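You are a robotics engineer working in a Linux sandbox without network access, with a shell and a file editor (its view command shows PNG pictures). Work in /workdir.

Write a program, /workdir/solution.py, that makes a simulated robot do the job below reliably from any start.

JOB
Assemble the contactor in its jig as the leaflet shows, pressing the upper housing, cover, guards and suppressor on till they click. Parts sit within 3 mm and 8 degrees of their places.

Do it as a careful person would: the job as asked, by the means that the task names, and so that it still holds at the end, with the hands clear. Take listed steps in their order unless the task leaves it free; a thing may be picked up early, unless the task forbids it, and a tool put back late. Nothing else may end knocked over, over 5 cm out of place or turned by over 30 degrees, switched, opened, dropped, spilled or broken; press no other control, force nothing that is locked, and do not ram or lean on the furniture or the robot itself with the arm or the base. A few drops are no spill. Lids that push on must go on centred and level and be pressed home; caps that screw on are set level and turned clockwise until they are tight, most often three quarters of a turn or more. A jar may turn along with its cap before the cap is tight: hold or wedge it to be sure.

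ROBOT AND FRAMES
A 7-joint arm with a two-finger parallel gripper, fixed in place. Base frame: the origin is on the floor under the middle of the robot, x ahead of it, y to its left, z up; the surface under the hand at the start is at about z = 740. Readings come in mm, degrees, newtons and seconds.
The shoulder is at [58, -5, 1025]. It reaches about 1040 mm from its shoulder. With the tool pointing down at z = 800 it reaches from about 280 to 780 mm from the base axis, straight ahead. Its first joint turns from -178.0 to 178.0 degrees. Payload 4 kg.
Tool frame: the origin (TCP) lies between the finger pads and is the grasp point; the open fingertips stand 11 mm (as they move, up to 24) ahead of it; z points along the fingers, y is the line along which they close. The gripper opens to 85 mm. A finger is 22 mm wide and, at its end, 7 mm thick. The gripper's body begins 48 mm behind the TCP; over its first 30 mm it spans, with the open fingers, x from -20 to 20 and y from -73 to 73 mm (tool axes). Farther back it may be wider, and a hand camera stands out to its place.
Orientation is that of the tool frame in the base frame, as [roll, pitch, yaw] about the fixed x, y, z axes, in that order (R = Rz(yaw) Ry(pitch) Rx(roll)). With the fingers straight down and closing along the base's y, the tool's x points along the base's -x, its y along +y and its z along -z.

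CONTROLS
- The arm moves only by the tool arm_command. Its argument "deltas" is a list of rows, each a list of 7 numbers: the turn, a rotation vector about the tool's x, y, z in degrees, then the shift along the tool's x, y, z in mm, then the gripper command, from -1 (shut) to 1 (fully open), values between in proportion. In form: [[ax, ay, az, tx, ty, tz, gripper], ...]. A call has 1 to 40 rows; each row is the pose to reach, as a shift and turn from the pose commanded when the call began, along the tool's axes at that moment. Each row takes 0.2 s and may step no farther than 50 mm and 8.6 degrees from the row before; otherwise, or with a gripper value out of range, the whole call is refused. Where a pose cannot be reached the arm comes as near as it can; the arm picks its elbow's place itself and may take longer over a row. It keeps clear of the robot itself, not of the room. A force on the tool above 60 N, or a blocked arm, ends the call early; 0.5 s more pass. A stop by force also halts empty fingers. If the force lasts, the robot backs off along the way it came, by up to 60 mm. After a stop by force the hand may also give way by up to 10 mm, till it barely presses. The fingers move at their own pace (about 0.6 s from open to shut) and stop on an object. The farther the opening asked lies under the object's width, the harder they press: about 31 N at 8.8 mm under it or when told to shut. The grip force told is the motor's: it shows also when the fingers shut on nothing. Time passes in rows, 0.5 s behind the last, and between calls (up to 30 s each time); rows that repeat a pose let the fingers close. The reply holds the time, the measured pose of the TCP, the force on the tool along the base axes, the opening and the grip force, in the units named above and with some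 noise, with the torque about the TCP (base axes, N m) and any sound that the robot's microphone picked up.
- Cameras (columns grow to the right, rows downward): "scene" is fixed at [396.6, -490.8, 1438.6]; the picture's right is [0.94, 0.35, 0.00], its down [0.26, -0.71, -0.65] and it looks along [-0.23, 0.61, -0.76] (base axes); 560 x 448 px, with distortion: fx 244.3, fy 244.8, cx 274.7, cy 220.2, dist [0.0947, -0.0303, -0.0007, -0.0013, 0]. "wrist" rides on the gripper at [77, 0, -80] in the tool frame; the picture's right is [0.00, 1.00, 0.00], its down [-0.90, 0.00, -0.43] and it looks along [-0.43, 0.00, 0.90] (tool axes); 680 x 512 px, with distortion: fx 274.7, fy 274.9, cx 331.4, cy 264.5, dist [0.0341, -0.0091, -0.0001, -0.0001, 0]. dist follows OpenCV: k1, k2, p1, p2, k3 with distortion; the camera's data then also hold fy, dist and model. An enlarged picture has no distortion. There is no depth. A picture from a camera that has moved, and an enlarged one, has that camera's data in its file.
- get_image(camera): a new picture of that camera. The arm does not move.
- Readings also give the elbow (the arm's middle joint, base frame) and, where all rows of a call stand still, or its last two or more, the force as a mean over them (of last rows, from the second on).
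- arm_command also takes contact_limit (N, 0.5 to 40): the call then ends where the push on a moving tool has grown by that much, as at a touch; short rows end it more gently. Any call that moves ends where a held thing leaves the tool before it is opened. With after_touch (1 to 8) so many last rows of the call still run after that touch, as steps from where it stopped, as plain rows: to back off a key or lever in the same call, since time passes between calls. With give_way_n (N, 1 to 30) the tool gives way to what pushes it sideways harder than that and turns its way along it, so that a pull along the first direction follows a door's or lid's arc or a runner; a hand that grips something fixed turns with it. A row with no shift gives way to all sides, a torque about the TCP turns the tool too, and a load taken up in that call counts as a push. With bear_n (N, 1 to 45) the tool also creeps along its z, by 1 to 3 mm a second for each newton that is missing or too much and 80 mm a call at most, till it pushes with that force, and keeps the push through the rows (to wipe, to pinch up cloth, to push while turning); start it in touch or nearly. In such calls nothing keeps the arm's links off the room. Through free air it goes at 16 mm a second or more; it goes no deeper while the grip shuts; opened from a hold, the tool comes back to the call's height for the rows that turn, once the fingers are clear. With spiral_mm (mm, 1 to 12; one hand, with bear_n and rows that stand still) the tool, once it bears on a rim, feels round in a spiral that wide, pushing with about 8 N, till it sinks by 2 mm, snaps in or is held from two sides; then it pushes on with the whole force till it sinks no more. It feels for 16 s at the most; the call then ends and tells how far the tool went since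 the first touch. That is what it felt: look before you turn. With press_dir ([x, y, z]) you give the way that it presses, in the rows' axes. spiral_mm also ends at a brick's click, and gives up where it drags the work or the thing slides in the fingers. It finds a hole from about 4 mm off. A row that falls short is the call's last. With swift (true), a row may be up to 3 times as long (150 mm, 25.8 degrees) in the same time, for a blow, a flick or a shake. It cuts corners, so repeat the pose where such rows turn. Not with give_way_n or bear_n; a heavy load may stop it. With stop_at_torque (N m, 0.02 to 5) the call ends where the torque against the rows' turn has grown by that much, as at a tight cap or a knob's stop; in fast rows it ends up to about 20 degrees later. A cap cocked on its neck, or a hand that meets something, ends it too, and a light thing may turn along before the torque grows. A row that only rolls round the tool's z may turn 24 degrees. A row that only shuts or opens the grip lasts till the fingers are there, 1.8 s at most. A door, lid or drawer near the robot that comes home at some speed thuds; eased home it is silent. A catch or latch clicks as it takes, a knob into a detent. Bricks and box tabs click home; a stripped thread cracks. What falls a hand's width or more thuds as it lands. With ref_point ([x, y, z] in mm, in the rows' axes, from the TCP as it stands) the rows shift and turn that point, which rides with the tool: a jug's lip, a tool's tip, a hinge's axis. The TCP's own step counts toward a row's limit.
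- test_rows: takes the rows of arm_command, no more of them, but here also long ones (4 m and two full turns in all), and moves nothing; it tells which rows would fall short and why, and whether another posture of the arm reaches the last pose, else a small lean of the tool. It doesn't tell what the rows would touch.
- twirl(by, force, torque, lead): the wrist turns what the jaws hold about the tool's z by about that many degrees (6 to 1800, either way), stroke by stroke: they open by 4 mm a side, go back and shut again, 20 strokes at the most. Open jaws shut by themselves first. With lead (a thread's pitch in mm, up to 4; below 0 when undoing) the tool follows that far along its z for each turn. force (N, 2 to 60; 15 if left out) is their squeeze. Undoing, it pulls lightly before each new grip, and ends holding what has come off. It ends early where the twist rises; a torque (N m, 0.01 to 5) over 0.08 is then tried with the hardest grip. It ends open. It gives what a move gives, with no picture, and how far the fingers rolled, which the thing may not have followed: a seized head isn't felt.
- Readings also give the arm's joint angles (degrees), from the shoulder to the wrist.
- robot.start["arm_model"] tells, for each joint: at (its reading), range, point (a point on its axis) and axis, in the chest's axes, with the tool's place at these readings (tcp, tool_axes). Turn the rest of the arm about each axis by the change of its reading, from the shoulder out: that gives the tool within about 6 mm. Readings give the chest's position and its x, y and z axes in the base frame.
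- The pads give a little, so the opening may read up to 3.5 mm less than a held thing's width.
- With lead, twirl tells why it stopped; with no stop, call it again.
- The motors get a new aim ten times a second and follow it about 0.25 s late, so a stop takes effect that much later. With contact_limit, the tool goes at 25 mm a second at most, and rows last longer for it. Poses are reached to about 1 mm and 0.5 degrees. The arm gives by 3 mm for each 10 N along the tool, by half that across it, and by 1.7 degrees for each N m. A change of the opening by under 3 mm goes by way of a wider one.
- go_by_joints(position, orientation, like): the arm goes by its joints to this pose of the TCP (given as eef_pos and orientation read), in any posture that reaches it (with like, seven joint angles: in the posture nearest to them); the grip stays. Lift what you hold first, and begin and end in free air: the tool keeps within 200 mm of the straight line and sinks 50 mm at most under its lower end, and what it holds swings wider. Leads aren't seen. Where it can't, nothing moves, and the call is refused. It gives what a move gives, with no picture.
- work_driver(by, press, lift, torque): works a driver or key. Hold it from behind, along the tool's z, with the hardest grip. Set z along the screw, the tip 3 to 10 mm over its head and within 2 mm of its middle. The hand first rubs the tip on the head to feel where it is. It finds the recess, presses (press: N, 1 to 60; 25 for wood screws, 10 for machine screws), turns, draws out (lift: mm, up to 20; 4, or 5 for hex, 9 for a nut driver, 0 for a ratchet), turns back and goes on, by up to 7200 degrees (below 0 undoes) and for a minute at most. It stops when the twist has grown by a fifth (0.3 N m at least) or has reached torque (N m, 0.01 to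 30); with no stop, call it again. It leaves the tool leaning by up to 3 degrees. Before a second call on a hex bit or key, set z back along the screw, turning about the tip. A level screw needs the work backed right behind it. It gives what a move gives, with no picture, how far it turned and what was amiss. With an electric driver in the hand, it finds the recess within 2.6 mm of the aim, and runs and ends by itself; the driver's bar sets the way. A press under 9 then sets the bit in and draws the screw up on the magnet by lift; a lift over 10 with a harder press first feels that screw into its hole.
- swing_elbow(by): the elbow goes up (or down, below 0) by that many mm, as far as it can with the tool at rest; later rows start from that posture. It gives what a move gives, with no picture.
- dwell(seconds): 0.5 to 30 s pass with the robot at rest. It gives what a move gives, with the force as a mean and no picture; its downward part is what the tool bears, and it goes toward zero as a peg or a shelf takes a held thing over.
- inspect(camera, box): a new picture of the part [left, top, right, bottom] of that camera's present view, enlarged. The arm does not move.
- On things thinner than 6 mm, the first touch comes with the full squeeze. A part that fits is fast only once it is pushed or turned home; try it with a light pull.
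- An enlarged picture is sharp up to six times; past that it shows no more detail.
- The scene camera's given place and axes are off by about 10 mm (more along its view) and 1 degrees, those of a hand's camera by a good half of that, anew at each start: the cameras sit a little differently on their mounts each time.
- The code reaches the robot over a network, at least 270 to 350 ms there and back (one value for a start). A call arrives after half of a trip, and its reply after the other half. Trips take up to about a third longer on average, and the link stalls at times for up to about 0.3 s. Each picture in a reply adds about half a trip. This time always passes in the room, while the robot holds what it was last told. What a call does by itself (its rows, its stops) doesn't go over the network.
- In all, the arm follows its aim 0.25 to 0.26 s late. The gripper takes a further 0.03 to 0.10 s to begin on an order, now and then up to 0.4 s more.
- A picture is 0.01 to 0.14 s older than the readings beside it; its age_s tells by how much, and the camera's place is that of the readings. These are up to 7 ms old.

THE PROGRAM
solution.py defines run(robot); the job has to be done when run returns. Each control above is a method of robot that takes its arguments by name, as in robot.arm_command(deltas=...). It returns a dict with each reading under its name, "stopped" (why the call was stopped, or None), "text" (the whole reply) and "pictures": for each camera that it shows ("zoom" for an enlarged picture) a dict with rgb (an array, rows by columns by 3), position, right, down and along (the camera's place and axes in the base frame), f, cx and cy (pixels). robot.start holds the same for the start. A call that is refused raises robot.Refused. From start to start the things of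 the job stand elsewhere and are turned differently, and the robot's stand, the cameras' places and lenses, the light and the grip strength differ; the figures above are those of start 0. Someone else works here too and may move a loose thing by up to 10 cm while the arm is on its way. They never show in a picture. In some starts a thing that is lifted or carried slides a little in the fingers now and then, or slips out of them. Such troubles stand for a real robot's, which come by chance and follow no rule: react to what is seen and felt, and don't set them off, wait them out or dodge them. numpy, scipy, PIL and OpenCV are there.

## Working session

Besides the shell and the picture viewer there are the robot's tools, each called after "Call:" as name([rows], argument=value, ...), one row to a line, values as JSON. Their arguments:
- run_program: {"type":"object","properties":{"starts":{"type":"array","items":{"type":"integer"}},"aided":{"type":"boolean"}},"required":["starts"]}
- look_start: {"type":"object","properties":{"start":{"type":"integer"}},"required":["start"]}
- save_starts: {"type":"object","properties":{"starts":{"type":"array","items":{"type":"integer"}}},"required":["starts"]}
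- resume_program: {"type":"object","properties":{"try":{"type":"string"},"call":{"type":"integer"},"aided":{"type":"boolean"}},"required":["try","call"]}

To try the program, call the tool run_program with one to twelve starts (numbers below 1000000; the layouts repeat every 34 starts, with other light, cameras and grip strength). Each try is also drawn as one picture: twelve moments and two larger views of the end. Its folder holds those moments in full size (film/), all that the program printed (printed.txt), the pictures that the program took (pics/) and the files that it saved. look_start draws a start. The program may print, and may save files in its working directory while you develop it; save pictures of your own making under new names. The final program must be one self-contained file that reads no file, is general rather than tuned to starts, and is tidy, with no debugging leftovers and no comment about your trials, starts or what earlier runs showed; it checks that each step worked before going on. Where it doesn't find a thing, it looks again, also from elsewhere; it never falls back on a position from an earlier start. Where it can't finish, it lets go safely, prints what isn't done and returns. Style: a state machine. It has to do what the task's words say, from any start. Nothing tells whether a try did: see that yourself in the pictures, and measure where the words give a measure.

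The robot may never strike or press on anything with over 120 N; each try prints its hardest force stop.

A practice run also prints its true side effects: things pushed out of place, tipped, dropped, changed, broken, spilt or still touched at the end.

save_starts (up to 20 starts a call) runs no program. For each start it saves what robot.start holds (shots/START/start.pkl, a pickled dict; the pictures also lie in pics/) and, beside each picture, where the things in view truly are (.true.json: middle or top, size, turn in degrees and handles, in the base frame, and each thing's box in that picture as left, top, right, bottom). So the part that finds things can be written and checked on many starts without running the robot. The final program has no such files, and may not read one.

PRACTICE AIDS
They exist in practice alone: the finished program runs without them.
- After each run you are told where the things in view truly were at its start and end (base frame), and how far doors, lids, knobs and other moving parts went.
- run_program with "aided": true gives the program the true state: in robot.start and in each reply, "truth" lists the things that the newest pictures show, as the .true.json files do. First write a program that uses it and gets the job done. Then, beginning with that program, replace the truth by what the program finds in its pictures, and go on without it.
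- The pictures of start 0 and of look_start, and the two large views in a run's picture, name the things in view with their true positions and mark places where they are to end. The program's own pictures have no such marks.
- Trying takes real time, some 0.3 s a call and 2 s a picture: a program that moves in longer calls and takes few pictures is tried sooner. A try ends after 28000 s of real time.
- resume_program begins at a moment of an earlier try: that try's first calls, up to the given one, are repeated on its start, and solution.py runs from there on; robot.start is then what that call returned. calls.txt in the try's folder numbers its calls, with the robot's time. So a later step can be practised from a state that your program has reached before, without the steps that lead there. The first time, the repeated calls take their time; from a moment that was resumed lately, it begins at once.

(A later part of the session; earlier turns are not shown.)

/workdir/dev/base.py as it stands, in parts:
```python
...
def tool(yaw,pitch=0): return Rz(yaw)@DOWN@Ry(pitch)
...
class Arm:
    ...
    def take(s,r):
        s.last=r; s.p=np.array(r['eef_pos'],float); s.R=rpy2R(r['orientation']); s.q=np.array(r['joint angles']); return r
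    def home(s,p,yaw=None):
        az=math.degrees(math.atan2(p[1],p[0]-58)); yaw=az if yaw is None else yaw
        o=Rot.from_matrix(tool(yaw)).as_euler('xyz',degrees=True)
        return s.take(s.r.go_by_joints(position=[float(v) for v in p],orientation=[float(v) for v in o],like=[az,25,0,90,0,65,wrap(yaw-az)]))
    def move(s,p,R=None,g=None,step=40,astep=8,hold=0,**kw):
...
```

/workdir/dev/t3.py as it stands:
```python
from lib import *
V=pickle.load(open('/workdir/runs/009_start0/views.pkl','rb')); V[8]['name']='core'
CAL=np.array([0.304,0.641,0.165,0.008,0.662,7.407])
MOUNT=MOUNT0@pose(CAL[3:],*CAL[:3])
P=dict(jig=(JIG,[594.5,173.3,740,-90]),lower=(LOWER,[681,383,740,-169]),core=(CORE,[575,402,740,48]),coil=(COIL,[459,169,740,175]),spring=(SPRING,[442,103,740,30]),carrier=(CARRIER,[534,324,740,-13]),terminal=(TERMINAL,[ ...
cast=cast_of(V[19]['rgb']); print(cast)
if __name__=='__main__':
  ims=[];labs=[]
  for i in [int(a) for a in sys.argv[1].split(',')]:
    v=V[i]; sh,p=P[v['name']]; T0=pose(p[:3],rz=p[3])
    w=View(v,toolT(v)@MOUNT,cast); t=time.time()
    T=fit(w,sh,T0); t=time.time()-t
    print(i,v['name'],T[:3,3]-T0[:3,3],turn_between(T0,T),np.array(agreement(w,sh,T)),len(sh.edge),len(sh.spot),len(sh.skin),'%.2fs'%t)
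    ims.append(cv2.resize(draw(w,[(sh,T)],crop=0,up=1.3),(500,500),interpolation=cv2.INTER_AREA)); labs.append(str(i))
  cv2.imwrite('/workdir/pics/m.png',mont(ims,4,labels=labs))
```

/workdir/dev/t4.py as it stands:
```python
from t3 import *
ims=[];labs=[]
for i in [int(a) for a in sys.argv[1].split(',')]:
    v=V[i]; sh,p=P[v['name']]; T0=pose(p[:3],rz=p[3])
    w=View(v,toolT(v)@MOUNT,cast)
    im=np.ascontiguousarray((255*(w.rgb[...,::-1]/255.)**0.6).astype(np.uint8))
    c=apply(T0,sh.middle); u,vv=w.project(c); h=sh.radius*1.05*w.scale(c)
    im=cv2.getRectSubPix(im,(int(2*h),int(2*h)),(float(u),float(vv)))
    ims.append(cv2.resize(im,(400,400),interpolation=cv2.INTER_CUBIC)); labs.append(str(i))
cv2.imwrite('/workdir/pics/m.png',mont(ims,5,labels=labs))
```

Call:
run_program(starts=[0])

```text
start 0: the program ran to its end; ended at 144 s after 88 calls; force stops 0; side effects: none; picture: runs/012_start0/film.png
truly, at the start (base frame, mm): lower housing middle [681.0, 383.0, 763.0], turned -169.0 degrees; magnet core middle [575.0, 402.0, 755.0], turned 48.0 degrees; copper coil middle [459.0, 169.0, 751.0], turned 175.0 degrees; return spring middle [442.0, 103.0, 747.0], turned 30.0 degrees; contact carrier middle [534.0, 324.0, 757.0], turned -13.0 degrees; brass terminal middle [349.0, 69.0, 748.0], turned 99.0 degrees; brass terminal middle [429.0, -124.0, 748.0], turned 33.0 degrees; brass terminal middle [599.0, -40.0, 748.0], turned 5.0 degrees; brass terminal middle [644.0, -17.0, 748.0], turned 52.0 degrees; brass terminal middle [697.0, 110.0, 748.0], turned 106.0 degrees; brass terminal middle [553.0, -175.0, 748.0], turned 49.0 degrees; contact bridge middle [502.0, 196.0, 751.0], turned 82.0 degrees; contact bridge middle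 [352.0, 161.0, 751.0], turned 45.0 degrees; contact bridge middle [666.0, 134.0, 744.0], turned 102.0 degrees; upper housing middle [447.0, 288.0, 758.0], turned 86.0 degrees; arc cover middle [659.0, 279.0, 755.0], turned -132.0 degrees
truly, at the end (base frame, mm): lower housing middle [681.0, 383.0, 763.0], turned -169.0 degrees; magnet core middle [575.0, 402.0, 755.0], turned 48.0 degrees; copper coil middle [459.0, 169.0, 751.0], turned 175.0 degrees; return spring middle [442.0, 103.0, 747.0], turned 30.0 degrees; contact carrier middle [534.0, 324.0, 757.0], turned -13.0 degrees; brass terminal middle [349.0, 69.0, 748.0], turned 99.0 degrees; brass terminal middle [429.0, -124.0, 748.0], turned 33.0 degrees; brass terminal middle [599.0, -40.0, 748.0], turned 5.0 degrees; brass terminal middle [644.0, -17.0, 748.0], turned 52.0 degrees; brass terminal middle [697.0, 110.0, 748.0], turned 106.0 degrees; brass terminal middle [553.0, -175.0, 748.0], turned 49.0 degrees; contact bridge middle [352.0, 161.0, 751.0], turned 45.0 degrees; contact bridge middle [666.0, 134.0, 744.0], turned 102.0 degrees; upper housing middle [447.0, 288.0, 758.0], turned 86.0 degrees; arc cover middle [659.0, 279.0, 755.0], turned -132.0 degrees; finger guard middle [729.0, -161.0, 749.0], turned -18.0 degrees
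0, 0] [ 0.2 -1.   0.2]
 step [0.5, 0, 0] [ 1.   0.5 -0.1]
 step [-0.5, 0, 0] [-0.1 -0.1  0. ]
 step [-0.5, 0, 0] [-0.9 -0.5  1.1]
 step [-0.5, 0, 0] [ 0.   0.  -0.2]
 step [0, 0.5, 0] [-0.2  1.1 -1. ]
 step [0, 0.5, 0] [ 0.  -0.1  0. ]
 step [0, 0.5, 0] [0.1 1.4 1.7]
 step [0, -0.5, 0] [ 0.3 -1.  -0.6]
 step [0, -0.5, 0] [-0.7 -0.4 -1. ]
 step [0, -0.5, 0] [-0.3 -1.3  0.4]
arrive [3.5 2.9 1.5 0.1 0.2 0.1] 56.4
 dwell [ 3.2  2.6  1.2 -0.   0.1  0.1]
 dwell [ 3.2  2.6  1.1 -0.   0.1  0.1]
 corr [ 1.1 -0.5  0.2 -0.   0.1  0. ]
 corr [-1.  -0.9 -0.8 -0.   0.1  0. ]
 corr [-0.8 -0.9 -0.6 -0.   0.1  0. ]
 corr [ 0.  -0.9  0.4 -0.   0.1  0.1]
 corr [-0.1 -0.8  0.3 -0.   0.1  0.1]
 down [-0.7  0.5 -0.7 -0.   0.1  0.1]
 down [-0.5  0.4 -0.5 -0.   0.1  0.1]
 down [-0.4  0.3  0.7 -0.   0.1  0. ]
 downc [-0.7  1.4 -0.4 -0.   0.1  0.1] [-0.5, 0.2, -0.6]
 downc [-1.6  0.9 -0.5 -0.   0.1  0. ] [0.0, -0.5, 0.8]
 dither [-0.1  0.1 -1.   0.  -0.3  0.1]
 dither [-0.4 -0.4 -0.4  0.2  0.1  0. ]
 dither [-0.5 -0.3  0.5 -0.4  0.1 -0.3]
 step [0.5, 0, 0] [1.  0.6 0.2]
 step [0.5, 0, 0] [0. 0. 0.]
 step [0.5, 0, 0] [ 1.  -0.1  0.1]
 step [-0.5, 0, 0] [-1.4 -0.3  0.1]
 step [-0.5, 0, 0] [0.1 0.1 0. ]
 step [-0.5, 0, 0] [-0.7  0.6 -0.1]
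 step [0, 0.5, 0] [ 0.1 -0.1  0.1]
 step [0, 0.5, 0] [0. 0. 0.]
 step [0, 0.5, 0] [ 0.7  1.6 -1.1]
 step [0, -0.5, 0] [ 0.  -0.1  0.2]
 step [0, -0.5, 0] [ 0.5 -0.9  1. ]
 step [0, -0.5, 0] [ 0.  -1.4 -0.3]
arrive [ 0.5  0.8 -0.1  0.3 -0.1 -0. ] 104.0
 dwell [-0.1  0.4  0.3  0.2  0.3  0. ]
 dwell [-0.1  0.4  0.3  0.2  0.3  0. ]
 corr [ 1.2 -0.4 -0.4  0.2  0.3  0. ]
 corr [-0.8 -0.7 -1.2  0.3 -0.1 -0. ]
 corr [ 0.2  0.7  0.1 -0.1 -0.3  0.1]
 corr [ 0.3  0.4 -1.2 -0.3  0.1 -0. ]
 corr [ 0.4 -0.7  0.2 -0.3  0.1 -0. ]
 down [-0.2 -1.4  1.4  0.1  0.2  0. ]
 down [-0.2 -0.8  0.3  0.2  0.3  0. ]
 down [0.4 0.5 0.4 0.2 0.3 0. ]
 downc [ 0.1  0.2 -0.6  0.2  0.2  0. ] [-0.8, 0.4, -0.6]
 downc [ 0.4 -0.7 -0.7  0.2  0.2  0. ] [-0.5, 0.1, -0.1]
 dither [ 0.7  0.3 -0.3 -0.  -0.2 -0.3]
 dither [-0.6 -0.3  0.4  0.   0.2 -0. ]
 dither [-0.3  0.2 -1.6  0.1  0.   0.2]
 step [0.5, 0, 0] [0.1 0.  0.1]
 step [0.5, 0, 0] [1.1 0.3 1.1]
 step [0.5, 0, 0] [ 1.3 -0.4 -0.3]
 step [-0.5, 0, 0] [-1.2 -0.5  0.2]
 step [-0.5, 0, 0] [-0.9  0.9 -0.1]
 step [-0.5, 0, 0] [0.  0.  0.1]
 step [0, 0.5, 0] [0. 0. 0.]
 step [0, 0.5, 0] [0.9 0.3 0. ]
 step [0, 0.5, 0] [-0.6  1.  -0.1]
 step [0, -0.5, 0] [ 0.5 -1.2  0.1]
 step [0, -0.5, 0] [-1.  -0.3 -0.1]
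 step [0, -0.5, 0] [ 0.6 -1.4  0.4]
```

```bash
cd /workdir && head -32 runs/012_start0/printed.txt; head -20 runs/012_start0/calls.txt | cut -c1-250
```

```text
arrive [ 2.5 -0.2 -4.5  0.1  0.2 -0. ] 12.2
 dwell [ 2.7 -0.5 -3.7  0.1 -0.2 -0.1]
 dwell [ 2.7 -0.5 -3.7  0.1 -0.2 -0.1]
 corr [ 0.7 -0.1 -1.4  0.1 -0.2 -0.1]
 corr [ 0.7  0.2 -0.2  0.1 -0.2 -0.1]
 corr [ 0.4  0.6 -0.3 -0.1  0.3 -0.1]
 corr [ 0.6  0.4  1.3 -0.1  0.3 -0.1]
 corr [-0.4  0.1  0.4  0.1 -0.2  0.4]
 down [ 0.2 -1.  -0.3  0.1 -0.2  0.4]
 down [ 0.6 -0.6  0.5  0.1 -0.2  0.4]
 down [ 0.2  0.3 -0.6  0.1 -0.2  0.4]
 downc [ 0.5  0.5  0.1  0.1 -0.2  0.4] [0.4, -0.1, 0.4]
 downc [ 0.2 -0.9 -0.2  0.1 -0.2  0.4] [0.1, -0.9, -1.0]
 dither [ 1.6  0.  -0.6  0.2  0.   0.2]
 dither [-0.6 -0.2  0.6  0.1 -0.1  0.4]
 dither [-0.4  0.8 -0.5 -0.2  0.  -0.3]
 step [0.5, 0, 0] [0.1 0.  0.1]
 step [0.5, 0, 0] [ 0.2 -1.   0.2]
 step [0.5, 0, 0] [ 1.   0.5 -0.1]
 step [-0.5, 0, 0] [-0.1 -0.1  0. ]
 step [-0.5, 0, 0] [-0.9 -0.5  1.1]
 step [-0.5, 0, 0] [ 0.   0.  -0.2]
 step [0, 0.5, 0] [-0.2  1.1 -1. ]
 step [0, 0.5, 0] [ 0.  -0.1  0. ]
 step [0, 0.5, 0] [0.1 1.4 1.7]
 step [0, -0.5, 0] [ 0.3 -1.  -0.6]
 step [0, -0.5, 0] [-0.7 -0.4 -1. ]
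 step [0, -0.5, 0] [-0.3 -1.3  0.4]
arrive [3.5 2.9 1.5 0.1 0.2 0.1] 56.4
 dwell [ 3.2  2.6  1.2 -0.   0.1  0.1]
 dwell [ 3.2  2.6  1.1 -0.   0.1  0.1]
 corr [ 1.1 -0.5  0.2 -0.   0.1  0. ]
1 8.0 s go_by_joints
2 10.5 s arm_command
3 12.2 s arm_command
4 14.1 s dwell
5 16.0 s dwell
6 17.1 s arm_command
7 18.2 s arm_command
8 19.3 s arm_command
9 20.5 s arm_command
10 21.6 s arm_command
11 22.6 s arm_command
12 23.8 s arm_command
13 24.9 s arm_command
14 26.0 s arm_command
15 27.1 s arm_command
16 30.8 s arm_command
17 34.4 s arm_command
18 38.1 s arm_command
19 39.3 s arm_command
20 40.4 s arm_command
```

```bash
cd /workdir && cat dev/base.py > solution.py && cat >> solution.py <<'E'
def run(robot):
    np.set_printoptions(precision=2,suppress=True,linewidth=200)
    a=Arm(robot); a.g=1.0
    a.home([560,0,1000]); a.move([600,100,860],tool(0)); a.take(robot.dwell(seconds=1.0))
    p0=a.p.copy(); R0=a.R.copy(); c=np.zeros(3)
    def go(tag,d,hold=0,rot=(0,0,0),**kw):
        c[:]+=d
        a.take(robot.arm_command(deltas=[[*map(float,rot),*map(float,d),a.g]]*(1+hold),**kw))
        print(tag,c,R0.T@(a.p-p0)-c,Rot.from_matrix(R0.T@a.R).as_rotvec(degrees=True),a.q)
    for i in range(4):
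        go('AB',[0,0,4]); go('AB',[0,0,-4])
    for i in range(3): go('zero',[0,0,0])
    for i in range(20): go('x',[.15,0,0])
    for i in range(12): go('z',[0,0,.3])
    for i in range(12): go('r',[0,0,0],rot=(0,0,.1))
    for i in range(4): go('give',[0,0,2],give_way_n=3)
    for i in range(4): go('bear',[0,0,0],bear_n=3)
E
```

```text
(no output)
```

Call:
run_program(starts=[0])

```text
start 0: the program ran to its end; ended at 82 s after 66 calls; force stops 0; side effects: none; picture: runs/013_start0/film.png
truly, at the start (base frame, mm): lower housing middle [681.0, 383.0, 763.0], turned -169.0 degrees; magnet core middle [575.0, 402.0, 755.0], turned 48.0 degrees; copper coil middle [459.0, 169.0, 751.0], turned 175.0 degrees; return spring middle [442.0, 103.0, 747.0], turned 30.0 degrees; contact carrier middle [534.0, 324.0, 757.0], turned -13.0 degrees; brass terminal middle [349.0, 69.0, 748.0], turned 99.0 degrees; brass terminal middle [429.0, -124.0, 748.0], turned 33.0 degrees; brass terminal middle [599.0, -40.0, 748.0], turned 5.0 degrees; brass terminal middle [644.0, -17.0, 748.0], turned 52.0 degrees; brass terminal middle [697.0, 110.0, 748.0], turned 106.0 degrees; brass terminal middle [553.0, -175.0, 748.0], turned 49.0 degrees; contact bridge middle [502.0, 196.0, 751.0], turned 82.0 degrees; contact bridge middle [352.0, 161.0, 751.0], turned 45.0 degrees; contact bridge middle [666.0, 134.0, 744.0], turned 102.0 degrees; upper housing middle [447.0, 288.0, 758.0], turned 86.0 degrees; arc cover middle [659.0, 279.0, 755.0], turned -132.0 degrees
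truly, at the end (base frame, mm): lower housing middle [681.0, 383.0, 763.0], turned -169.0 degrees; magnet core middle [575.0, 402.0, 755.0], turned 48.0 degrees; copper coil middle [459.0, 169.0, 751.0], turned 175.0 degrees; return spring middle [442.0, 103.0, 747.0], turned 30.0 degrees; contact carrier middle [534.0, 324.0, 757.0], turned -13.0 degrees; brass terminal middle [349.0, 69.0, 748.0], turned 99.0 degrees; brass terminal middle [429.0, -124.0, 748.0], turned 33.0 degrees; brass terminal middle [599.0, -40.0, 748.0], turned 5.0 degrees; brass terminal middle [644.0, -17.0, 748.0], turned 52.0 degrees; brass terminal middle [697.0, 110.0, 748.0], turned 106.0 degrees; brass terminal middle [553.0, -175.0, 748.0], turned 49.0 degrees; contact bridge middle [502.0, 196.0, 751.0], turned 82.0 degrees; contact bridge middle [352.0, 161.0, 751.0], turned 45.0 degrees; contact bridge middle [666.0, 134.0, 744.0], turned 102.0 degrees; upper housing middle [447.0, 288.0, 758.0], turned 86.0 degrees; arc cover middle [659.0, 279.0, 755.0], turned -132.0 degrees
. 0. 0.] [12.9 42.4  4.4 79.8 -3.2 57.8 -8. ]
z [3.  0.  1.5] [ 0.39 -1.71  0.61] [0. 0. 0.] [12.9 42.4  4.4 79.8 -3.2 57.8 -8. ]
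z [3.  0.  1.8] [ 0.29 -2.91  1.3 ] [0. 0. 0.] [13.1 42.4  4.4 79.9 -3.2 57.6 -8.1]
z [3.  0.  2.1] [ 0.29 -2.81  1.  ] [0. 0. 0.] [13.  42.4  4.4 79.9 -3.2 57.6 -8.1]
z [3.  0.  2.4] [ 0.79 -1.81  1.81] [0. 0. 0.] [12.9 42.5  4.4 79.9 -3.2 57.5 -8. ]
z [3.  0.  2.7] [ 0.79 -1.91  1.31] [0. 0. 0.] [12.9 42.5  4.4 79.9 -3.2 57.5 -8. ]
z [3. 0. 3.] [-0.71 -1.41  1.  ] [0. 0. 0.] [12.9 42.4  4.4 80.2 -3.2 57.4 -8. ]
z [3.  0.  3.3] [ 0.79 -2.11  0.51] [0. 0. 0.] [12.9 42.5  4.4 80.  -3.2 57.5 -8. ]
z [3.  0.  3.6] [ 0.19 -1.81  0.5 ] [0. 0. 0.] [12.9 42.4  4.4 80.1 -3.2 57.4 -8. ]
r [3.  0.  3.6] [ 0.08 -1.92  0.9 ] [0. 0. 0.] [12.9 42.5  4.4 80.1 -3.2 57.4 -8. ]
r [3.  0.  3.6] [ 0.18 -1.92  0.8 ] [0. 0. 0.] [12.9 42.5  4.4 80.1 -3.2 57.4 -8. ]
r [3.  0.  3.6] [ 0.08 -1.92  0.9 ] [0. 0. 0.] [12.9 42.5  4.4 80.1 -3.2 57.4 -8. ]
r [3.  0.  3.6] [ 0.88 -2.42  0.81] [-0.  -0.   0.5] [13.  42.6  4.5 79.8 -3.3 57.5 -8.4]
r [3.  0.  3.6] [ 0.88 -2.32  0.71] [-0.  -0.   0.5] [13.  42.6  4.5 79.9 -3.3 57.5 -8.4]
r [3.  0.  3.6] [ 0.98 -2.02  2.01] [-0.  -0.   0.5] [13.  42.7  4.5 79.9 -3.3 57.4 -8.4]
r [3.  0.  3.6] [ 0.98 -2.12  1.81] [-0.  -0.   0.5] [13.  42.7  4.5 79.9 -3.3 57.4 -8.4]
r [3.  0.  3.6] [ 0.98 -2.12  1.81] [-0.  -0.   0.5] [13.  42.7  4.5 79.9 -3.3 57.4 -8.4]
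r [3.  0.  3.6] [ 1.19 -1.11  0.61] [-0. -0.  1.] [13.  42.6  4.6 79.8 -3.4 57.6 -8.7]
r [3.  0.  3.6] [ 1.28 -1.22  2.01] [-0. -0.  1.] [13.  42.7  4.6 79.9 -3.4 57.4 -8.7]
r [3.  0.  3.6] [ 1.38 -1.22  1.81] [-0. -0.  1.] [13.  42.7  4.6 79.9 -3.4 57.4 -8.7]
r [3.  0.  3.6] [ 1.28 -1.12  1.81] [-0. -0.  1.] [13.  42.7  4.6 79.9 -3.4 57.4 -8.7]
give [3.  0.  5.6] [ 0.88 -1.32  1.21] [-0. -0.  1.] [13.  42.8  4.6 80.1 -3.4 57.2 -8.7]
give [3.  0.  7.6] [ 0.57 -1.23  1.61] [-0. -0.  1.] [13.  42.9  4.6 80.2 -3.5 56.9 -8.7]
give [3.  0.  9.6] [ 0.76 -1.04  1.71] [-0. -0.  1.] [13.  43.1  4.6 80.3 -3.5 56.6 -8.7]
give [ 3.   0.  11.6] [ 0.55 -1.25  1.51] [-0. -0.  1.] [13.  43.2  4.6 80.4 -3.5 56.3 -8.7]
bear [ 3.   0.  11.6] [ 0.95 -1.15  3.21] [-0. -0.  1.] [13.  43.4  4.6 80.5 -3.5 56.1 -8.7]
bear [ 3.   0.  11.6] [ 0.84 -1.16  4.41] [-0. -0.  1.] [13.  43.4  4.5 80.6 -3.5 55.9 -8.7]
bear [ 3.   0.  11.6] [ 0.94 -1.16  5.41] [-0. -0.  1.] [13.  43.5  4.5 80.7 -3.5 55.8 -8.7]
bear [ 3.   0.  11.6] [ 0.94 -1.16  6.31] [-0. -0.  1.] [13.  43.6  4.5 80.7 -3.5 55.7 -8.7]
```

```bash
cd /workdir && cat runs/013_start0/printed.txt | cut -c1-130 | head -56
```

```text
AB [0. 0. 4.] [0.18 0.08 0.3 ] [0. 0. 0.] [12.8 42.1  4.4 80.8 -3.3 57.  -7.8]
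AB [0. 0. 0.] [ 0.7 -0.9  0.6] [0. 0. 0.] [12.9 41.9  4.4 80.5 -3.2 57.6 -7.9]
AB [0. 0. 4.] [ 1.08 -1.82  0.6 ] [0. 0. 0.] [13.  42.3  4.4 80.5 -3.2 57.1 -8. ]
AB [0. 0. 0.] [ 0.9 -1.5  0.8] [0. 0. 0.] [13.  42.   4.4 80.4 -3.2 57.6 -8. ]
AB [0. 0. 4.] [ 1.18 -1.72  0.8 ] [0. 0. 0.] [13.  42.3  4.4 80.5 -3.2 57.1 -8. ]
AB [0. 0. 0.] [ 1.1 -1.7  0.9] [0. 0. 0.] [13.  42.   4.4 80.3 -3.2 57.6 -8. ]
AB [0. 0. 4.] [ 1.48 -0.82  1.2 ] [0. 0. 0.] [12.9 42.4  4.4 80.5 -3.2 57.1 -7.9]
AB [0. 0. 0.] [ 2.2 -1.1  0.2] [0. 0. 0.] [12.9 42.1  4.4 80.1 -3.2 57.8 -7.9]
zero [0. 0. 0.] [ 2.3 -1.2  0.6] [0. 0. 0.] [12.9 42.1  4.4 80.1 -3.2 57.8 -7.9]
zero [0. 0. 0.] [ 2.4 -1.2  0.5] [0. 0. 0.] [12.9 42.1  4.4 80.1 -3.2 57.8 -7.9]
zero [0. 0. 0.] [ 2.3 -1.2  0.5] [0. 0. 0.] [12.9 42.1  4.4 80.1 -3.2 57.8 -7.9]
x [0.15 0.   0.  ] [ 2.04 -1.01  1.8 ] [0. 0. 0.] [12.9 42.2  4.4 80.1 -3.2 57.7 -7.9]
x [0.3 0.  0. ] [ 1.9 -1.   0.4] [0. 0. 0.] [12.9 42.1  4.4 80.1 -3.2 57.8 -7.9]
x [0.45 0.   0.  ] [ 1.74 -1.11  1.8 ] [0. 0. 0.] [12.9 42.2  4.4 80.1 -3.2 57.7 -7.9]
x [0.6 0.  0. ] [ 1.69 -1.11  1.7 ] [0. 0. 0.] [12.9 42.2  4.4 80.1 -3.2 57.7 -7.9]
x [0.75 0.   0.  ] [ 1.54 -1.11  1.5 ] [0. 0. 0.] [12.9 42.2  4.4 80.1 -3.2 57.7 -7.9]
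x [0.9 0.  0. ] [ 1.29 -1.21  1.7 ] [0. 0. 0.] [12.9 42.2  4.4 80.1 -3.2 57.7 -7.9]
x [1.05 0.   0.  ] [ 1.14 -1.21  1.7 ] [0. 0. 0.] [12.9 42.2  4.4 80.1 -3.2 57.7 -7.9]
x [1.2 0.  0. ] [ 1.5  -0.2   0.61] [0. 0. 0.] [12.8 42.1  4.4 80.  -3.2 57.8 -7.8]
x [1.35 0.   0.  ] [ 2.15 -0.7   0.21] [0. 0. 0.] [12.8 42.2  4.4 79.7 -3.2 58.  -7.9]
x [1.5 0.  0. ] [ 1.49 -1.81  1.6 ] [0. 0. 0.] [12.9 42.3  4.4 79.9 -3.2 57.8 -8. ]
x [1.65 0.   0.  ] [ 1.34 -1.71  1.5 ] [0. 0. 0.] [12.9 42.3  4.4 79.9 -3.2 57.8 -7.9]
x [1.8 0.  0. ] [ 1.2 -1.7  0.2] [0. 0. 0.] [12.9 42.2  4.4 79.8 -3.2 57.9 -8. ]
x [1.95 0.   0.  ] [ 1.95 -2.1   0.41] [0. 0. 0.] [12.9 42.3  4.4 79.6 -3.2 58.1 -8. ]
x [2.1 0.  0. ] [ 1.39 -1.71  1.51] [0. 0. 0.] [12.9 42.3  4.4 79.8 -3.2 57.9 -8. ]
x [2.25 0.   0.  ] [ 1.25 -1.8   1.41] [0. 0. 0.] [12.9 42.3  4.4 79.8 -3.2 57.9 -8. ]
x [2.4 0.  0. ] [ 1.2  -1.8   1.41] [0. 0. 0.] [12.9 42.3  4.4 79.8 -3.2 57.9 -8. ]
x [2.55 0.   0.  ] [ 1.35 -1.2   1.21] [0. 0. 0.] [12.9 42.3  4.4 79.7 -3.2 57.9 -7.9]
x [2.7 0.  0. ] [ 1.3  -1.1   1.31] [0. 0. 0.] [12.8 42.3  4.4 79.7 -3.2 57.9 -7.9]
x [2.85 0.   0.  ] [ 1.15 -1.1   1.21] [0. 0. 0.] [12.8 42.3  4.4 79.7 -3.2 57.9 -7.9]
x [3. 0. 0.] [ 1.   -1.1   1.31] [0. 0. 0.] [12.8 42.3  4.4 79.7 -3.2 57.9 -7.9]
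z [3.  0.  0.3] [ 1.   -1.1   1.01] [0. 0. 0.] [12.8 42.3  4.4 79.7 -3.2 57.9 -7.9]
z [3.  0.  0.6] [ 0.79 -1.01  1.61] [0. 0. 0.] [12.8 42.4  4.4 79.8 -3.2 57.8 -7.9]
z [3.  0.  0.9] [ 0.39 -1.81  1.21] [0. 0. 0.] [13.  42.4  4.4 79.8 -3.2 57.8 -8. ]
z [3.  0.  1.2] [ 0.39 -1.71  0.91] [0. 0. 0.] [12.9 42.4  4.4 79.8 -3.2 57.8 -8. ]
z [3.  0.  1.5] [ 0.39 -1.71  0.61] [0. 0. 0.] [12.9 42.4  4.4 79.8 -3.2 57.8 -8. ]
z [3.  0.  1.8] [ 0.29 -2.91  1.3 ] [0. 0. 0.] [13.1 42.4  4.4 79.9 -3.2 57.6 -8.1]
z [3.  0.  2.1] [ 0.29 -2.81  1.  ] [0. 0. 0.] [13.  42.4  4.4 79.9 -3.2 57.6 -8.1]
z [3.  0.  2.4] [ 0.79 -1.81  1.81] [0. 0. 0.] [12.9 42.5  4.4 79.9 -3.2 57.5 -8. ]
z [3.  0.  2.7] [ 0.79 -1.91  1.31] [0. 0. 0.] [12.9 42.5  4.4 79.9 -3.2 57.5 -8. ]
z [3. 0. 3.] [-0.71 -1.41  1.  ] [0. 0. 0.] [12.9 42.4  4.4 80.2 -3.2 57.4 -8. ]
z [3.  0.  3.3] [ 0.79 -2.11  0.51] [0. 0. 0.] [12.9 42.5  4.4 80.  -3.2 57.5 -8. ]
z [3.  0.  3.6] [ 0.19 -1.81  0.5 ] [0. 0. 0.] [12.9 42.4  4.4 80.1 -3.2 57.4 -8. ]
r [3.  0.  3.6] [ 0.08 -1.92  0.9 ] [0. 0. 0.] [12.9 42.5  4.4 80.1 -3.2 57.4 -8. ]
r [3.  0.  3.6] [ 0.18 -1.92  0.8 ] [0. 0. 0.] [12.9 42.5  4.4 80.1 -3.2 57.4 -8. ]
r [3.  0.  3.6] [ 0.08 -1.92  0.9 ] [0. 0. 0.] [12.9 42.5  4.4 80.1 -3.2 57.4 -8. ]
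r [3.  0.  3.6] [ 0.88 -2.42  0.81] [-0.  -0.   0.5] [13.  42.6  4.5 79.8 -3.3 57.5 -8.4]
r [3.  0.  3.6] [ 0.88 -2.32  0.71] [-0.  -0.   0.5] [13.  42.6  4.5 79.9 -3.3 57.5 -8.4]
r [3.  0.  3.6] [ 0.98 -2.02  2.01] [-0.  -0.   0.5] [13.  42.7  4.5 79.9 -3.3 57.4 -8.4]
r [3.  0.  3.6] [ 0.98 -2.12  1.81] [-0.  -0.   0.5] [13.  42.7  4.5 79.9 -3.3 57.4 -8.4]
r [3.  0.  3.6] [ 0.98 -2.12  1.81] [-0.  -0.   0.5] [13.  42.7  4.5 79.9 -3.3 57.4 -8.4]
r [3.  0.  3.6] [ 1.19 -1.11  0.61] [-0. -0.  1.] [13.  42.6  4.6 79.8 -3.4 57.6 -8.7]
r [3.  0.  3.6] [ 1.28 -1.22  2.01] [-0. -0.  1.] [13.  42.7  4.6 79.9 -3.4 57.4 -8.7]
r [3.  0.  3.6] [ 1.38 -1.22  1.81] [-0. -0.  1.] [13.  42.7  4.6 79.9 -3.4 57.4 -8.7]
r [3.  0.  3.6] [ 1.28 -1.12  1.81] [-0. -0.  1.] [13.  42.7  4.6 79.9 -3.4 57.4 -8.7]
give [3.  0.  5.6] [ 0.88 -1.32  1.21] [-0. -0.  1.] [13.  42.8  4.6 80.1 -3.4 57.2 -8.7]
```

```bash
cd /workdir && cat dev/base.py > solution.py && cat >> solution.py <<'E'
def run(robot):
    np.set_printoptions(precision=2,suppress=True,linewidth=200)
    a=Arm(robot); a.g=-1.0
    a.home([560,0,1000]); a.move([520,60,800],tool(0)); a.take(robot.dwell(seconds=1.0))
    def go(tag,d,n=1,hold=0,rot=(0,0,0),**kw):
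        p0=a.p.copy(); R0=a.R.copy(); t=a.last['clock']
        rows=[[*map(float,np.array(rot)*i/n),*map(float,np.array(d)*i/n),a.g] for i in range(1,n+1)]
        try: a.take(robot.arm_command(deltas=rows+[rows[-1]]*hold,**kw))
        except robot.Refused as e: print(tag,'refused',e); return
        print(tag,d,R0.T@(a.p-p0)-d,Rot.from_matrix(R0.T@a.R).as_rotvec(degrees=True)-rot,a.last['wrist_force'],a.p[2],'%.1fs'%(a.last['clock']-t),a.last['stopped'])
    for d in ([.4,0,0],[.4,0,0],[-.4,0,0],[-.4,0,0],[0,.4,0],[0,.4,0],[0,-.4,0],[0,-.4,0],[2,1,0],[-2,-1,0],[0,0,-10],[0,0,10],[0,0,-30],[0,0,30]): go('give',d,give_way_n=30)
    for r in ([0,0,.2],[0,0,2],[.3,0,0],[0,.3,0]): go('giverot',[0,0,0.2],rot=r,give_way_n=30)
    go('zero',[0,0,0]); go('zero',[0,0,0])
    for i in range(3): go('give+c',[0,0,5],n=3,give_way_n=30,contact_limit=5)
    go('give+c',[0,0,30],n=15,give_way_n=30,contact_limit=5); print(a.last['text'])
    go('still',[0,0,0],hold=3)
    go('up',[0,0,-5],give_way_n=30)
    go('c',[0,0,10],n=10,contact_limit=3); print(a.last['text'])
    go('still',[0,0,0],hold=3)
    go('up',[0,0,-5],give_way_n=30)
    go('bear',[0,0,0],hold=10,bear_n=5); print(a.last['text'])
    go('bear',[0,0,0],hold=10,bear_n=20)
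    go('bear',[0,0,0],hold=10,bear_n=3)
    go('bear',[1,0,0],hold=3,bear_n=3)
    go('bear',[-1,0,0],hold=3,bear_n=3)
    go('up',[0,0,-5],give_way_n=30)
    go('spiral',[0,0,0],hold=2,bear_n=8,spiral_mm=2); print(a.last['text'])
    go('up',[0,0,-30])
E
```

```text
(no output)
```

Call:
run_program(starts=[0])

```text
start 0: the program ran to its end; ended at 83 s after 40 calls; force stops 0; side effects: none; picture: runs/014_start0/film.png
truly, at the start (base frame, mm): lower housing middle [681.0, 383.0, 763.0], turned -169.0 degrees; magnet core middle [575.0, 402.0, 755.0], turned 48.0 degrees; copper coil middle [459.0, 169.0, 751.0], turned 175.0 degrees; return spring middle [442.0, 103.0, 747.0], turned 30.0 degrees; contact carrier middle [534.0, 324.0, 757.0], turned -13.0 degrees; brass terminal middle [349.0, 69.0, 748.0], turned 99.0 degrees; brass terminal middle [429.0, -124.0, 748.0], turned 33.0 degrees; brass terminal middle [599.0, -40.0, 748.0], turned 5.0 degrees; brass terminal middle [644.0, -17.0, 748.0], turned 52.0 degrees; brass terminal middle [697.0, 110.0, 748.0], turned 106.0 degrees; brass terminal middle [553.0, -175.0, 748.0], turned 49.0 degrees; contact bridge middle [502.0, 196.0, 751.0], turned 82.0 degrees; contact bridge middle [352.0, 161.0, 751.0], turned 45.0 degrees; contact bridge middle [666.0, 134.0, 744.0], turned 102.0 degrees; upper housing middle [447.0, 288.0, 758.0], turned 86.0 degrees; arc cover middle [659.0, 279.0, 755.0], turned -132.0 degrees
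truly, at the end (base frame, mm): lower housing middle [681.0, 383.0, 763.0], turned -169.0 degrees; copper coil middle [459.0, 169.0, 751.0], turned 175.0 degrees; return spring middle [442.0, 103.0, 747.0], turned 30.0 degrees; brass terminal middle [349.0, 69.0, 748.0], turned 99.0 degrees; brass terminal middle [429.0, -124.0, 748.0], turned 33.0 degrees; brass terminal middle [599.0, -40.0, 748.0], turned 5.0 degrees; brass terminal middle [644.0, -17.0, 748.0], turned 52.0 degrees; brass terminal middle [697.0, 110.0, 748.0], turned 106.0 degrees; brass terminal middle [553.0, -175.0, 748.0], turned 49.0 degrees; contact bridge middle [502.0, 196.0, 751.0], turned 82.0 degrees; contact bridge middle [352.0, 161.0, 751.0], turned 45.0 degrees; contact bridge middle [666.0, 134.0, 744.0], turned 102.0 degrees; upper housing middle [447.0, 288.0, 758.0], turned 86.0 degrees; arc cover middle [659.0, 279.0, 755.0], turned -132.0 degrees; finger guard middle [729.0, -161.0, 749.0], turned -18.0 degrees; finger guard middle [700.0, -86.0, 749.0], turned -83.0 degrees
tool changed by as much as was asked; the commanded pose now lies on the row's line, as far along as the tool got
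clock: 47.0
eef_pos: [519.3, 58.9, 764.0]
orientation: [-179.9, -0.3, -2.1]
wrist_force: [0.1, -0.4, 0.7]
wrist_torque: [0.01, -0.04, -0.01]
gripper_width: 0.0
grip_force: 24.8
joint angles: [9.5, 42.6, 3.7, 103.4, -4.6, 33.8, -5.1]
elbow: [343.2, 42.9, 1333.4]
joints allow a turn about the tool's z of: [220.0, -240.0]
chest position: [0.1, 0.1, 1024.8]
chest axes: [[1.0, 0.0, 0.0], [0.0, 1.0, 0.0], [0.0, 0.0, 1.0]]
stopped in row 6: the force on the tool changed by as much as was asked; the commanded pose now lies on the row's line, as far along as the tool got
still [0, 0, 0] [0.1 0.1 0. ] [0. 0. 0.] [-0.5, 0.0, 0.3] 764.0 1.7s None
up [0, 0, -5] [-0.58 -0.09  0.2 ] [ 0.   0.1 -0. ] [0.8, 0.5, 0.4] 768.8 1.1s None
bear [0, 0, 0] [ 0.66 -0.12  4.7 ] [-0.  -0.1  0. ] [-1.7, -1.0, 4.9] 764.1 3.1s None
clock: 52.9
eef_pos: [519.5, 59.0, 764.1]
orientation: [-179.9, -0.3, -2.1]
wrist_force: [-1.7, -1.0, 4.9]
mean force: [-1.04, -0.1, 3.97]
wrist_torque: [-0.03, 0.08, 0.01]
gripper_width: 0.0
grip_force: 25.2
joint angles: [9.5, 42.7, 3.6, 103.3, -4.6, 33.9, -5.1]
elbow: [341.0, 42.8, 1334.1]
joints allow a turn about the tool's z of: [220.0, -240.0]
chest position: [-0.0, 0.1, 1024.8]
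chest axes: [[1.0, 0.0, 0.0001], [0.0, 1.0, 0.0], [-0.0001, 0.0, 1.0]]
bear [0, 0, 0] [ 0.1 -0.   0.1] [ 0.  -0.1  0. ] [-5.0, 0.0, 20.8] 764.0 3.1s None
bear [0, 0, 0] [-0.1  0.  -0.1] [-0.   0.1 -0. ] [-0.1, -0.1, 3.2] 764.1 3.1s None
bear [1, 0, 0] [-0.6  -0.11  0.  ] [ 0.  -0.1  0. ] [-1.9, 0.2, 3.0] 764.1 1.7s None
bear [-1, 0, 0] [ 0.9  0.  -0. ] [-0.   0.1 -0. ] [-1.2, 0.2, 2.8] 764.1 1.7s None
up [0, 0, -5] [-0.68  0.12  2.  ] [0. 0. 0.] [-0.7, 0.6, 0.2] 767.1 1.1s None
spiral [0, 0, 0] [-0.18  0.91  3.1 ] [-0.11  0.4   1.5 ] [2.7, -4.0, 9.4] 764.0 17.8s None
clock: 81.4
eef_pos: [518.9, 58.1, 764.0]
orientation: [180.0, -0.7, -3.6]
wrist_force: [2.7, -4.0, 9.4]
mean force: [-0.48, -0.51, 7.82]
wrist_torque: [-0.08, -0.01, 0.03]
gripper_width: 0.0
grip_force: 25.5
joint angles: [9.8, 42.5, 4.0, 103.8, -4.7, 33.2, -6.5]
elbow: [340.9, 42.2, 1334.0]
joints allow a turn about the tool's z of: [220.0, -240.0]
the tool went since the first touch: [-0.7, -0.9, 0.1]
chest position: [-0.0, -0.0, 1024.8]
chest axes: [[1.0, 0.0, 0.0001], [0.0, 1.0, 0.0001], [-0.0001, -0.0001, 1.0]]
up [0, 0, -30] [-2.51 -3.23  5.17] [ 0.21 -0.5  -1.5 ] [0.1, -0.1, 0.7] 788.8 1.1s None
```

```bash
cd /workdir && cat runs/014_start0/printed.txt | cut -c1-400 | head -24
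```

```text
give [0.4, 0, 0] [-0.4  0.   0. ] [0. 0. 0.] [0.2, -0.7, -0.1] 800.6 1.2s None
give [0.4, 0, 0] [ 0.7 -0.2  0.2] [0. 0. 0.] [-0.4, 1.4, -0.4] 800.4 1.1s None
give [-0.4, 0, 0] [0.4 0.  0. ] [0. 0. 0.] [-0.9, 1.1, -0.2] 800.4 1.1s None
give [-0.4, 0, 0] [-0.9  0.4 -0.2] [0. 0. 0.] [-0.4, 0.6, 0.5] 800.6 1.1s None
give [0, 0.4, 0] [ 0.1 -0.4 -0. ] [0. 0. 0.] [0.2, -0.1, 0.1] 800.6 1.0s None
give [0, 0.4, 0] [ 0.6  0.6 -0.1] [0. 0. 0.] [-0.6, 0.2, 0.8] 800.7 1.1s None
give [0, -0.4, 0] [-0.1  0.4  0.1] [0. 0. 0.] [-0.2, -0.2, -0.1] 800.6 1.1s None
give [0, -0.4, 0] [-0.4 -0.6 -0. ] [0. 0. 0.] [0.4, -0.3, 0.2] 800.6 1.1s None
give [2, 1, 0] [ 0.9   0.31 -0.2 ] [0. 0. 0.] [1.0, 0.3, 0.4] 800.8 1.1s None
give [-2, -1, 0] [-0.6   0.19  0.4 ] [0. 0. 0.] [-0.3, 0.2, -0.4] 800.4 1.1s None
give [0, 0, -10] [-0.02 -0.28  0.1 ] [0. 0. 0.] [-0.2, -0.6, -0.5] 810.3 1.1s None
give [0, 0, 10] [ 0.12  0.08 -0.  ] [0. 0. 0.] [-0.8, 0.1, -0.9] 800.3 1.1s None
give [0, 0, -30] [-0.15 -0.65 -0.7 ] [-0.   0.1  0. ] [0.3, 0.6, 1.3] 831.0 1.1s None
give [0, 0, 30] [0.1  0.55 0.4 ] [ 0.  -0.2 -0. ] [-0.4, -0.3, -0.4] 800.6 1.1s None
giverot [0, 0, 0.2] [ 0.  -0.1 -0.1] [-0.   0.1 -0.2] [-0.4, -0.3, 0.2] 800.5 1.1s None
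giverot [0, 0, 0.2] [ 0.1  0.1 -0.3] [ 0.  -0.   0.2] [-0.5, -0.6, 0.1] 800.6 1.1s None
giverot [0, 0, 0.2] [-0.2  -0.09  0.9 ] [-0.3  0.   0. ] [0.4, -0.5, -0.4] 799.5 1.1s None
giverot [0, 0, 0.2] [-0.2   0.01 -0.3 ] [0.2 0.1 0. ] [0.8, 0.0, 0.9] 799.6 1.1s None
zero [0, 0, 0] [ 0.1 -0.   0. ] [ 0.   0.1 -0. ] [-0.7, 0.7, 0.0] 799.6 1.1s None
zero [0, 0, 0] [0. 0. 0.] [-0.  -0.1  0. ] [0.4, 0.0, -0.4] 799.6 1.1s None
give+c [0, 0, 5] [ 0.27 -0.    0.  ] [0. 0. 0.] [-0.4, 0.2, 0.1] 794.6 1.5s None
give+c [0, 0, 5] [-0.03 -0.09 -0.3 ] [0. 0. 0.] [0.0, 0.6, 0.5] 789.9 1.5s None
give+c [0, 0, 5] [ 0.08  0.3  -0.  ] [0. 0. 0.] [-0.2, 1.1, -1.0] 784.9 1.5s None
give+c [0, 0, 30] [-0.12 -0.26 -9.2 ] [0. 0. 0.] [1.2, -0.3, 0.1] 764.1 3.5s stopped in row 13: the force on the tool changed by as much as was asked; the commanded pose now lies on the row's line, as far along as the tool got
```

```bash
cd /workdir/dev
python3 t4.py 6,7,0,9,10,49,50,51,52,53,54,55,56,57,58,26,27,28,15,16; python3 - <<'E'
import pickle,json,numpy as np
for s in list(range(0,20,2))+[34,35,36,37]:
    d=pickle.load(open(f'/workdir/shots/{s}/start.pkl','rb')); t=json.load(open(f'/workdir/shots/{s}/pics/000_scene.true.json'))
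    print(s,d['chest position'],d['eef_pos'],d['orientation'],t['things'][0]['foot_top_z'],d['joint angles'])
print(d['arm_model']); print(list(d))
E
```

```text
[1.06 1.   0.9 ]
0 [0.1, 0.1, 1024.8] [400.0, 145.8, 1045.6] [179.9, 0.1, 180.0] [740.0, 786.0] [-20.4, 16.2, -55.7, 95.3, 13.7, 75.8, 142.3]
2 [0.0, 0.1, 1025.0] [492.9, -229.0, 1052.8] [-179.9, 0.1, 180.0] [740.0, 786.0] [-7.1, 26.9, 34.9, 73.9, -15.1, 83.6, -139.4]
4 [0.1, 0.1, 1024.8] [424.5, 134.8, 1057.4] [-180.0, 0.0, 180.0] [740.0, 786.0] [-22.8, 20.1, -59.4, 90.3, 17.5, 79.6, 141.8]
6 [0.1, -0.1, 1024.8] [335.1, 314.5, 1062.7] [180.0, 0.0, -180.0] [740.0, 786.0] [48.0, 15.1, -0.8, 85.8, 0.2, 79.2, 131.2]
8 [0.1, 0.1, 1025.0] [448.4, -176.6, 1045.7] [180.0, 0.0, 180.0] [740.0, 786.0] [8.4, 19.8, 46.7, 87.9, -14.6, 78.5, -140.5]
10 [-0.1, -0.0, 1024.7] [446.3, 111.4, 1043.6] [-180.0, 0.0, -180.0] [740.0, 786.0] [-27.2, 24.8, -63.6, 90.0, 22.4, 79.2, 141.5]
12 [0.0, -0.0, 1024.6] [517.8, -165.1, 981.2] [180.0, 0.0, -180.0] [740.0, 786.0] [7.1, 31.2, 44.1, 84.3, -22.1, 73.4, -140.8]
14 [0.0, 0.1, 1025.0] [397.5, -335.7, 986.9] [180.0, 0.0, -180.0] [740.0, 786.0] [-41.9, 25.4, 4.8, 84.8, -2.2, 69.9, -133.0]
16 [0.1, -0.1, 1025.0] [454.7, -141.3, 1074.3] [-180.0, 0.0, -179.9] [740.0, 786.0] [4.1, 15.8, 32.5, 84.6, -8.5, 82.0, -151.3]
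18 [-0.1, 0.1, 1024.7] [473.1, 22.3, 1034.1] [-180.0, 0.0, -180.0] [740.0, 786.0] [-38.5, 27.1, -63.1, 89.2, 24.4, 78.8, 153.2]
34 [0.0, 0.0, 1024.8] [425.5, -203.8, 1090.2] [-180.0, 0.0, 180.0] [740.0, 786.0] [-1.4, 16.0, 38.3, 82.4, -9.9, 85.0, -140.5]
35 [0.1, -0.0, 1024.7] [298.2, -350.1, 1043.9] [180.0, 0.0, 180.0] [740.0, 786.0] [-55.9, 16.3, 0.1, 87.5, 0.0, 76.2, -124.0]
36 [-0.0, -0.1, 1024.8] [522.8, -148.8, 1012.1] [180.0, 0.0, -179.9] [740.0, 786.0] [7.5, 29.0, 41.6, 80.5, -19.2, 77.7, -145.3]
37 [-0.1, 0.2, 1024.8] [461.9, -241.9, 1016.0] [180.0, 0.0, -180.0] [740.0, 786.0] [-12.5, 24.4, 28.5, 83.2, -11.8, 75.3, -138.2]
{'at': [-12.51, 24.42, 28.46, 83.25, -11.75, 75.27, -138.19], 'range': [[-175.0, 175.0], [-126.0, 126.0], [-175.0, 175.0], [2.0, 145.0], [-175.0, 175.0], [-117.0, 117.0], [-175.0, 175.0]], 'point': [[60.0, 0.0, -128.4], [58.8, -5.2, 0.0], [142.4, -30.3, 191.6], [231.2, -44.3, 381.9], [385.4, -173.8, 327.7], [461.9, -242.0, 300.8], [462.0, -241.9, 133.3]], 'axis': [[0.0, 0.0, 1.0], [0.2167, 0.9762, 0.0], [-0.4037, 0.0896, -0.9105], [0.614, 0.7643, -0.197], [-0.721, 0.6447, 0.2539], [0.6666, 0.7455, 0.0], [-0.0002, 0.0002, 1.0]], 'slides': [False, False, False, False, False, False, False], 'tcp': [462.1, -241.9, -8.7], 'tool_axes': [[-1.0, -0.0001, -0.0002], [-0.0001, 1.0, -0.0002], [0.0002, -0.0002, -1.0]]}
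['stopped', 'text', 'clock', 'eef_pos', 'orientation', 'wrist_force', 'wrist_torque', 'gripper_width', 'grip_force', 'joint angles', 'elbow', 'chest position', 'chest axes', 'pictures', 'arm_model']
```

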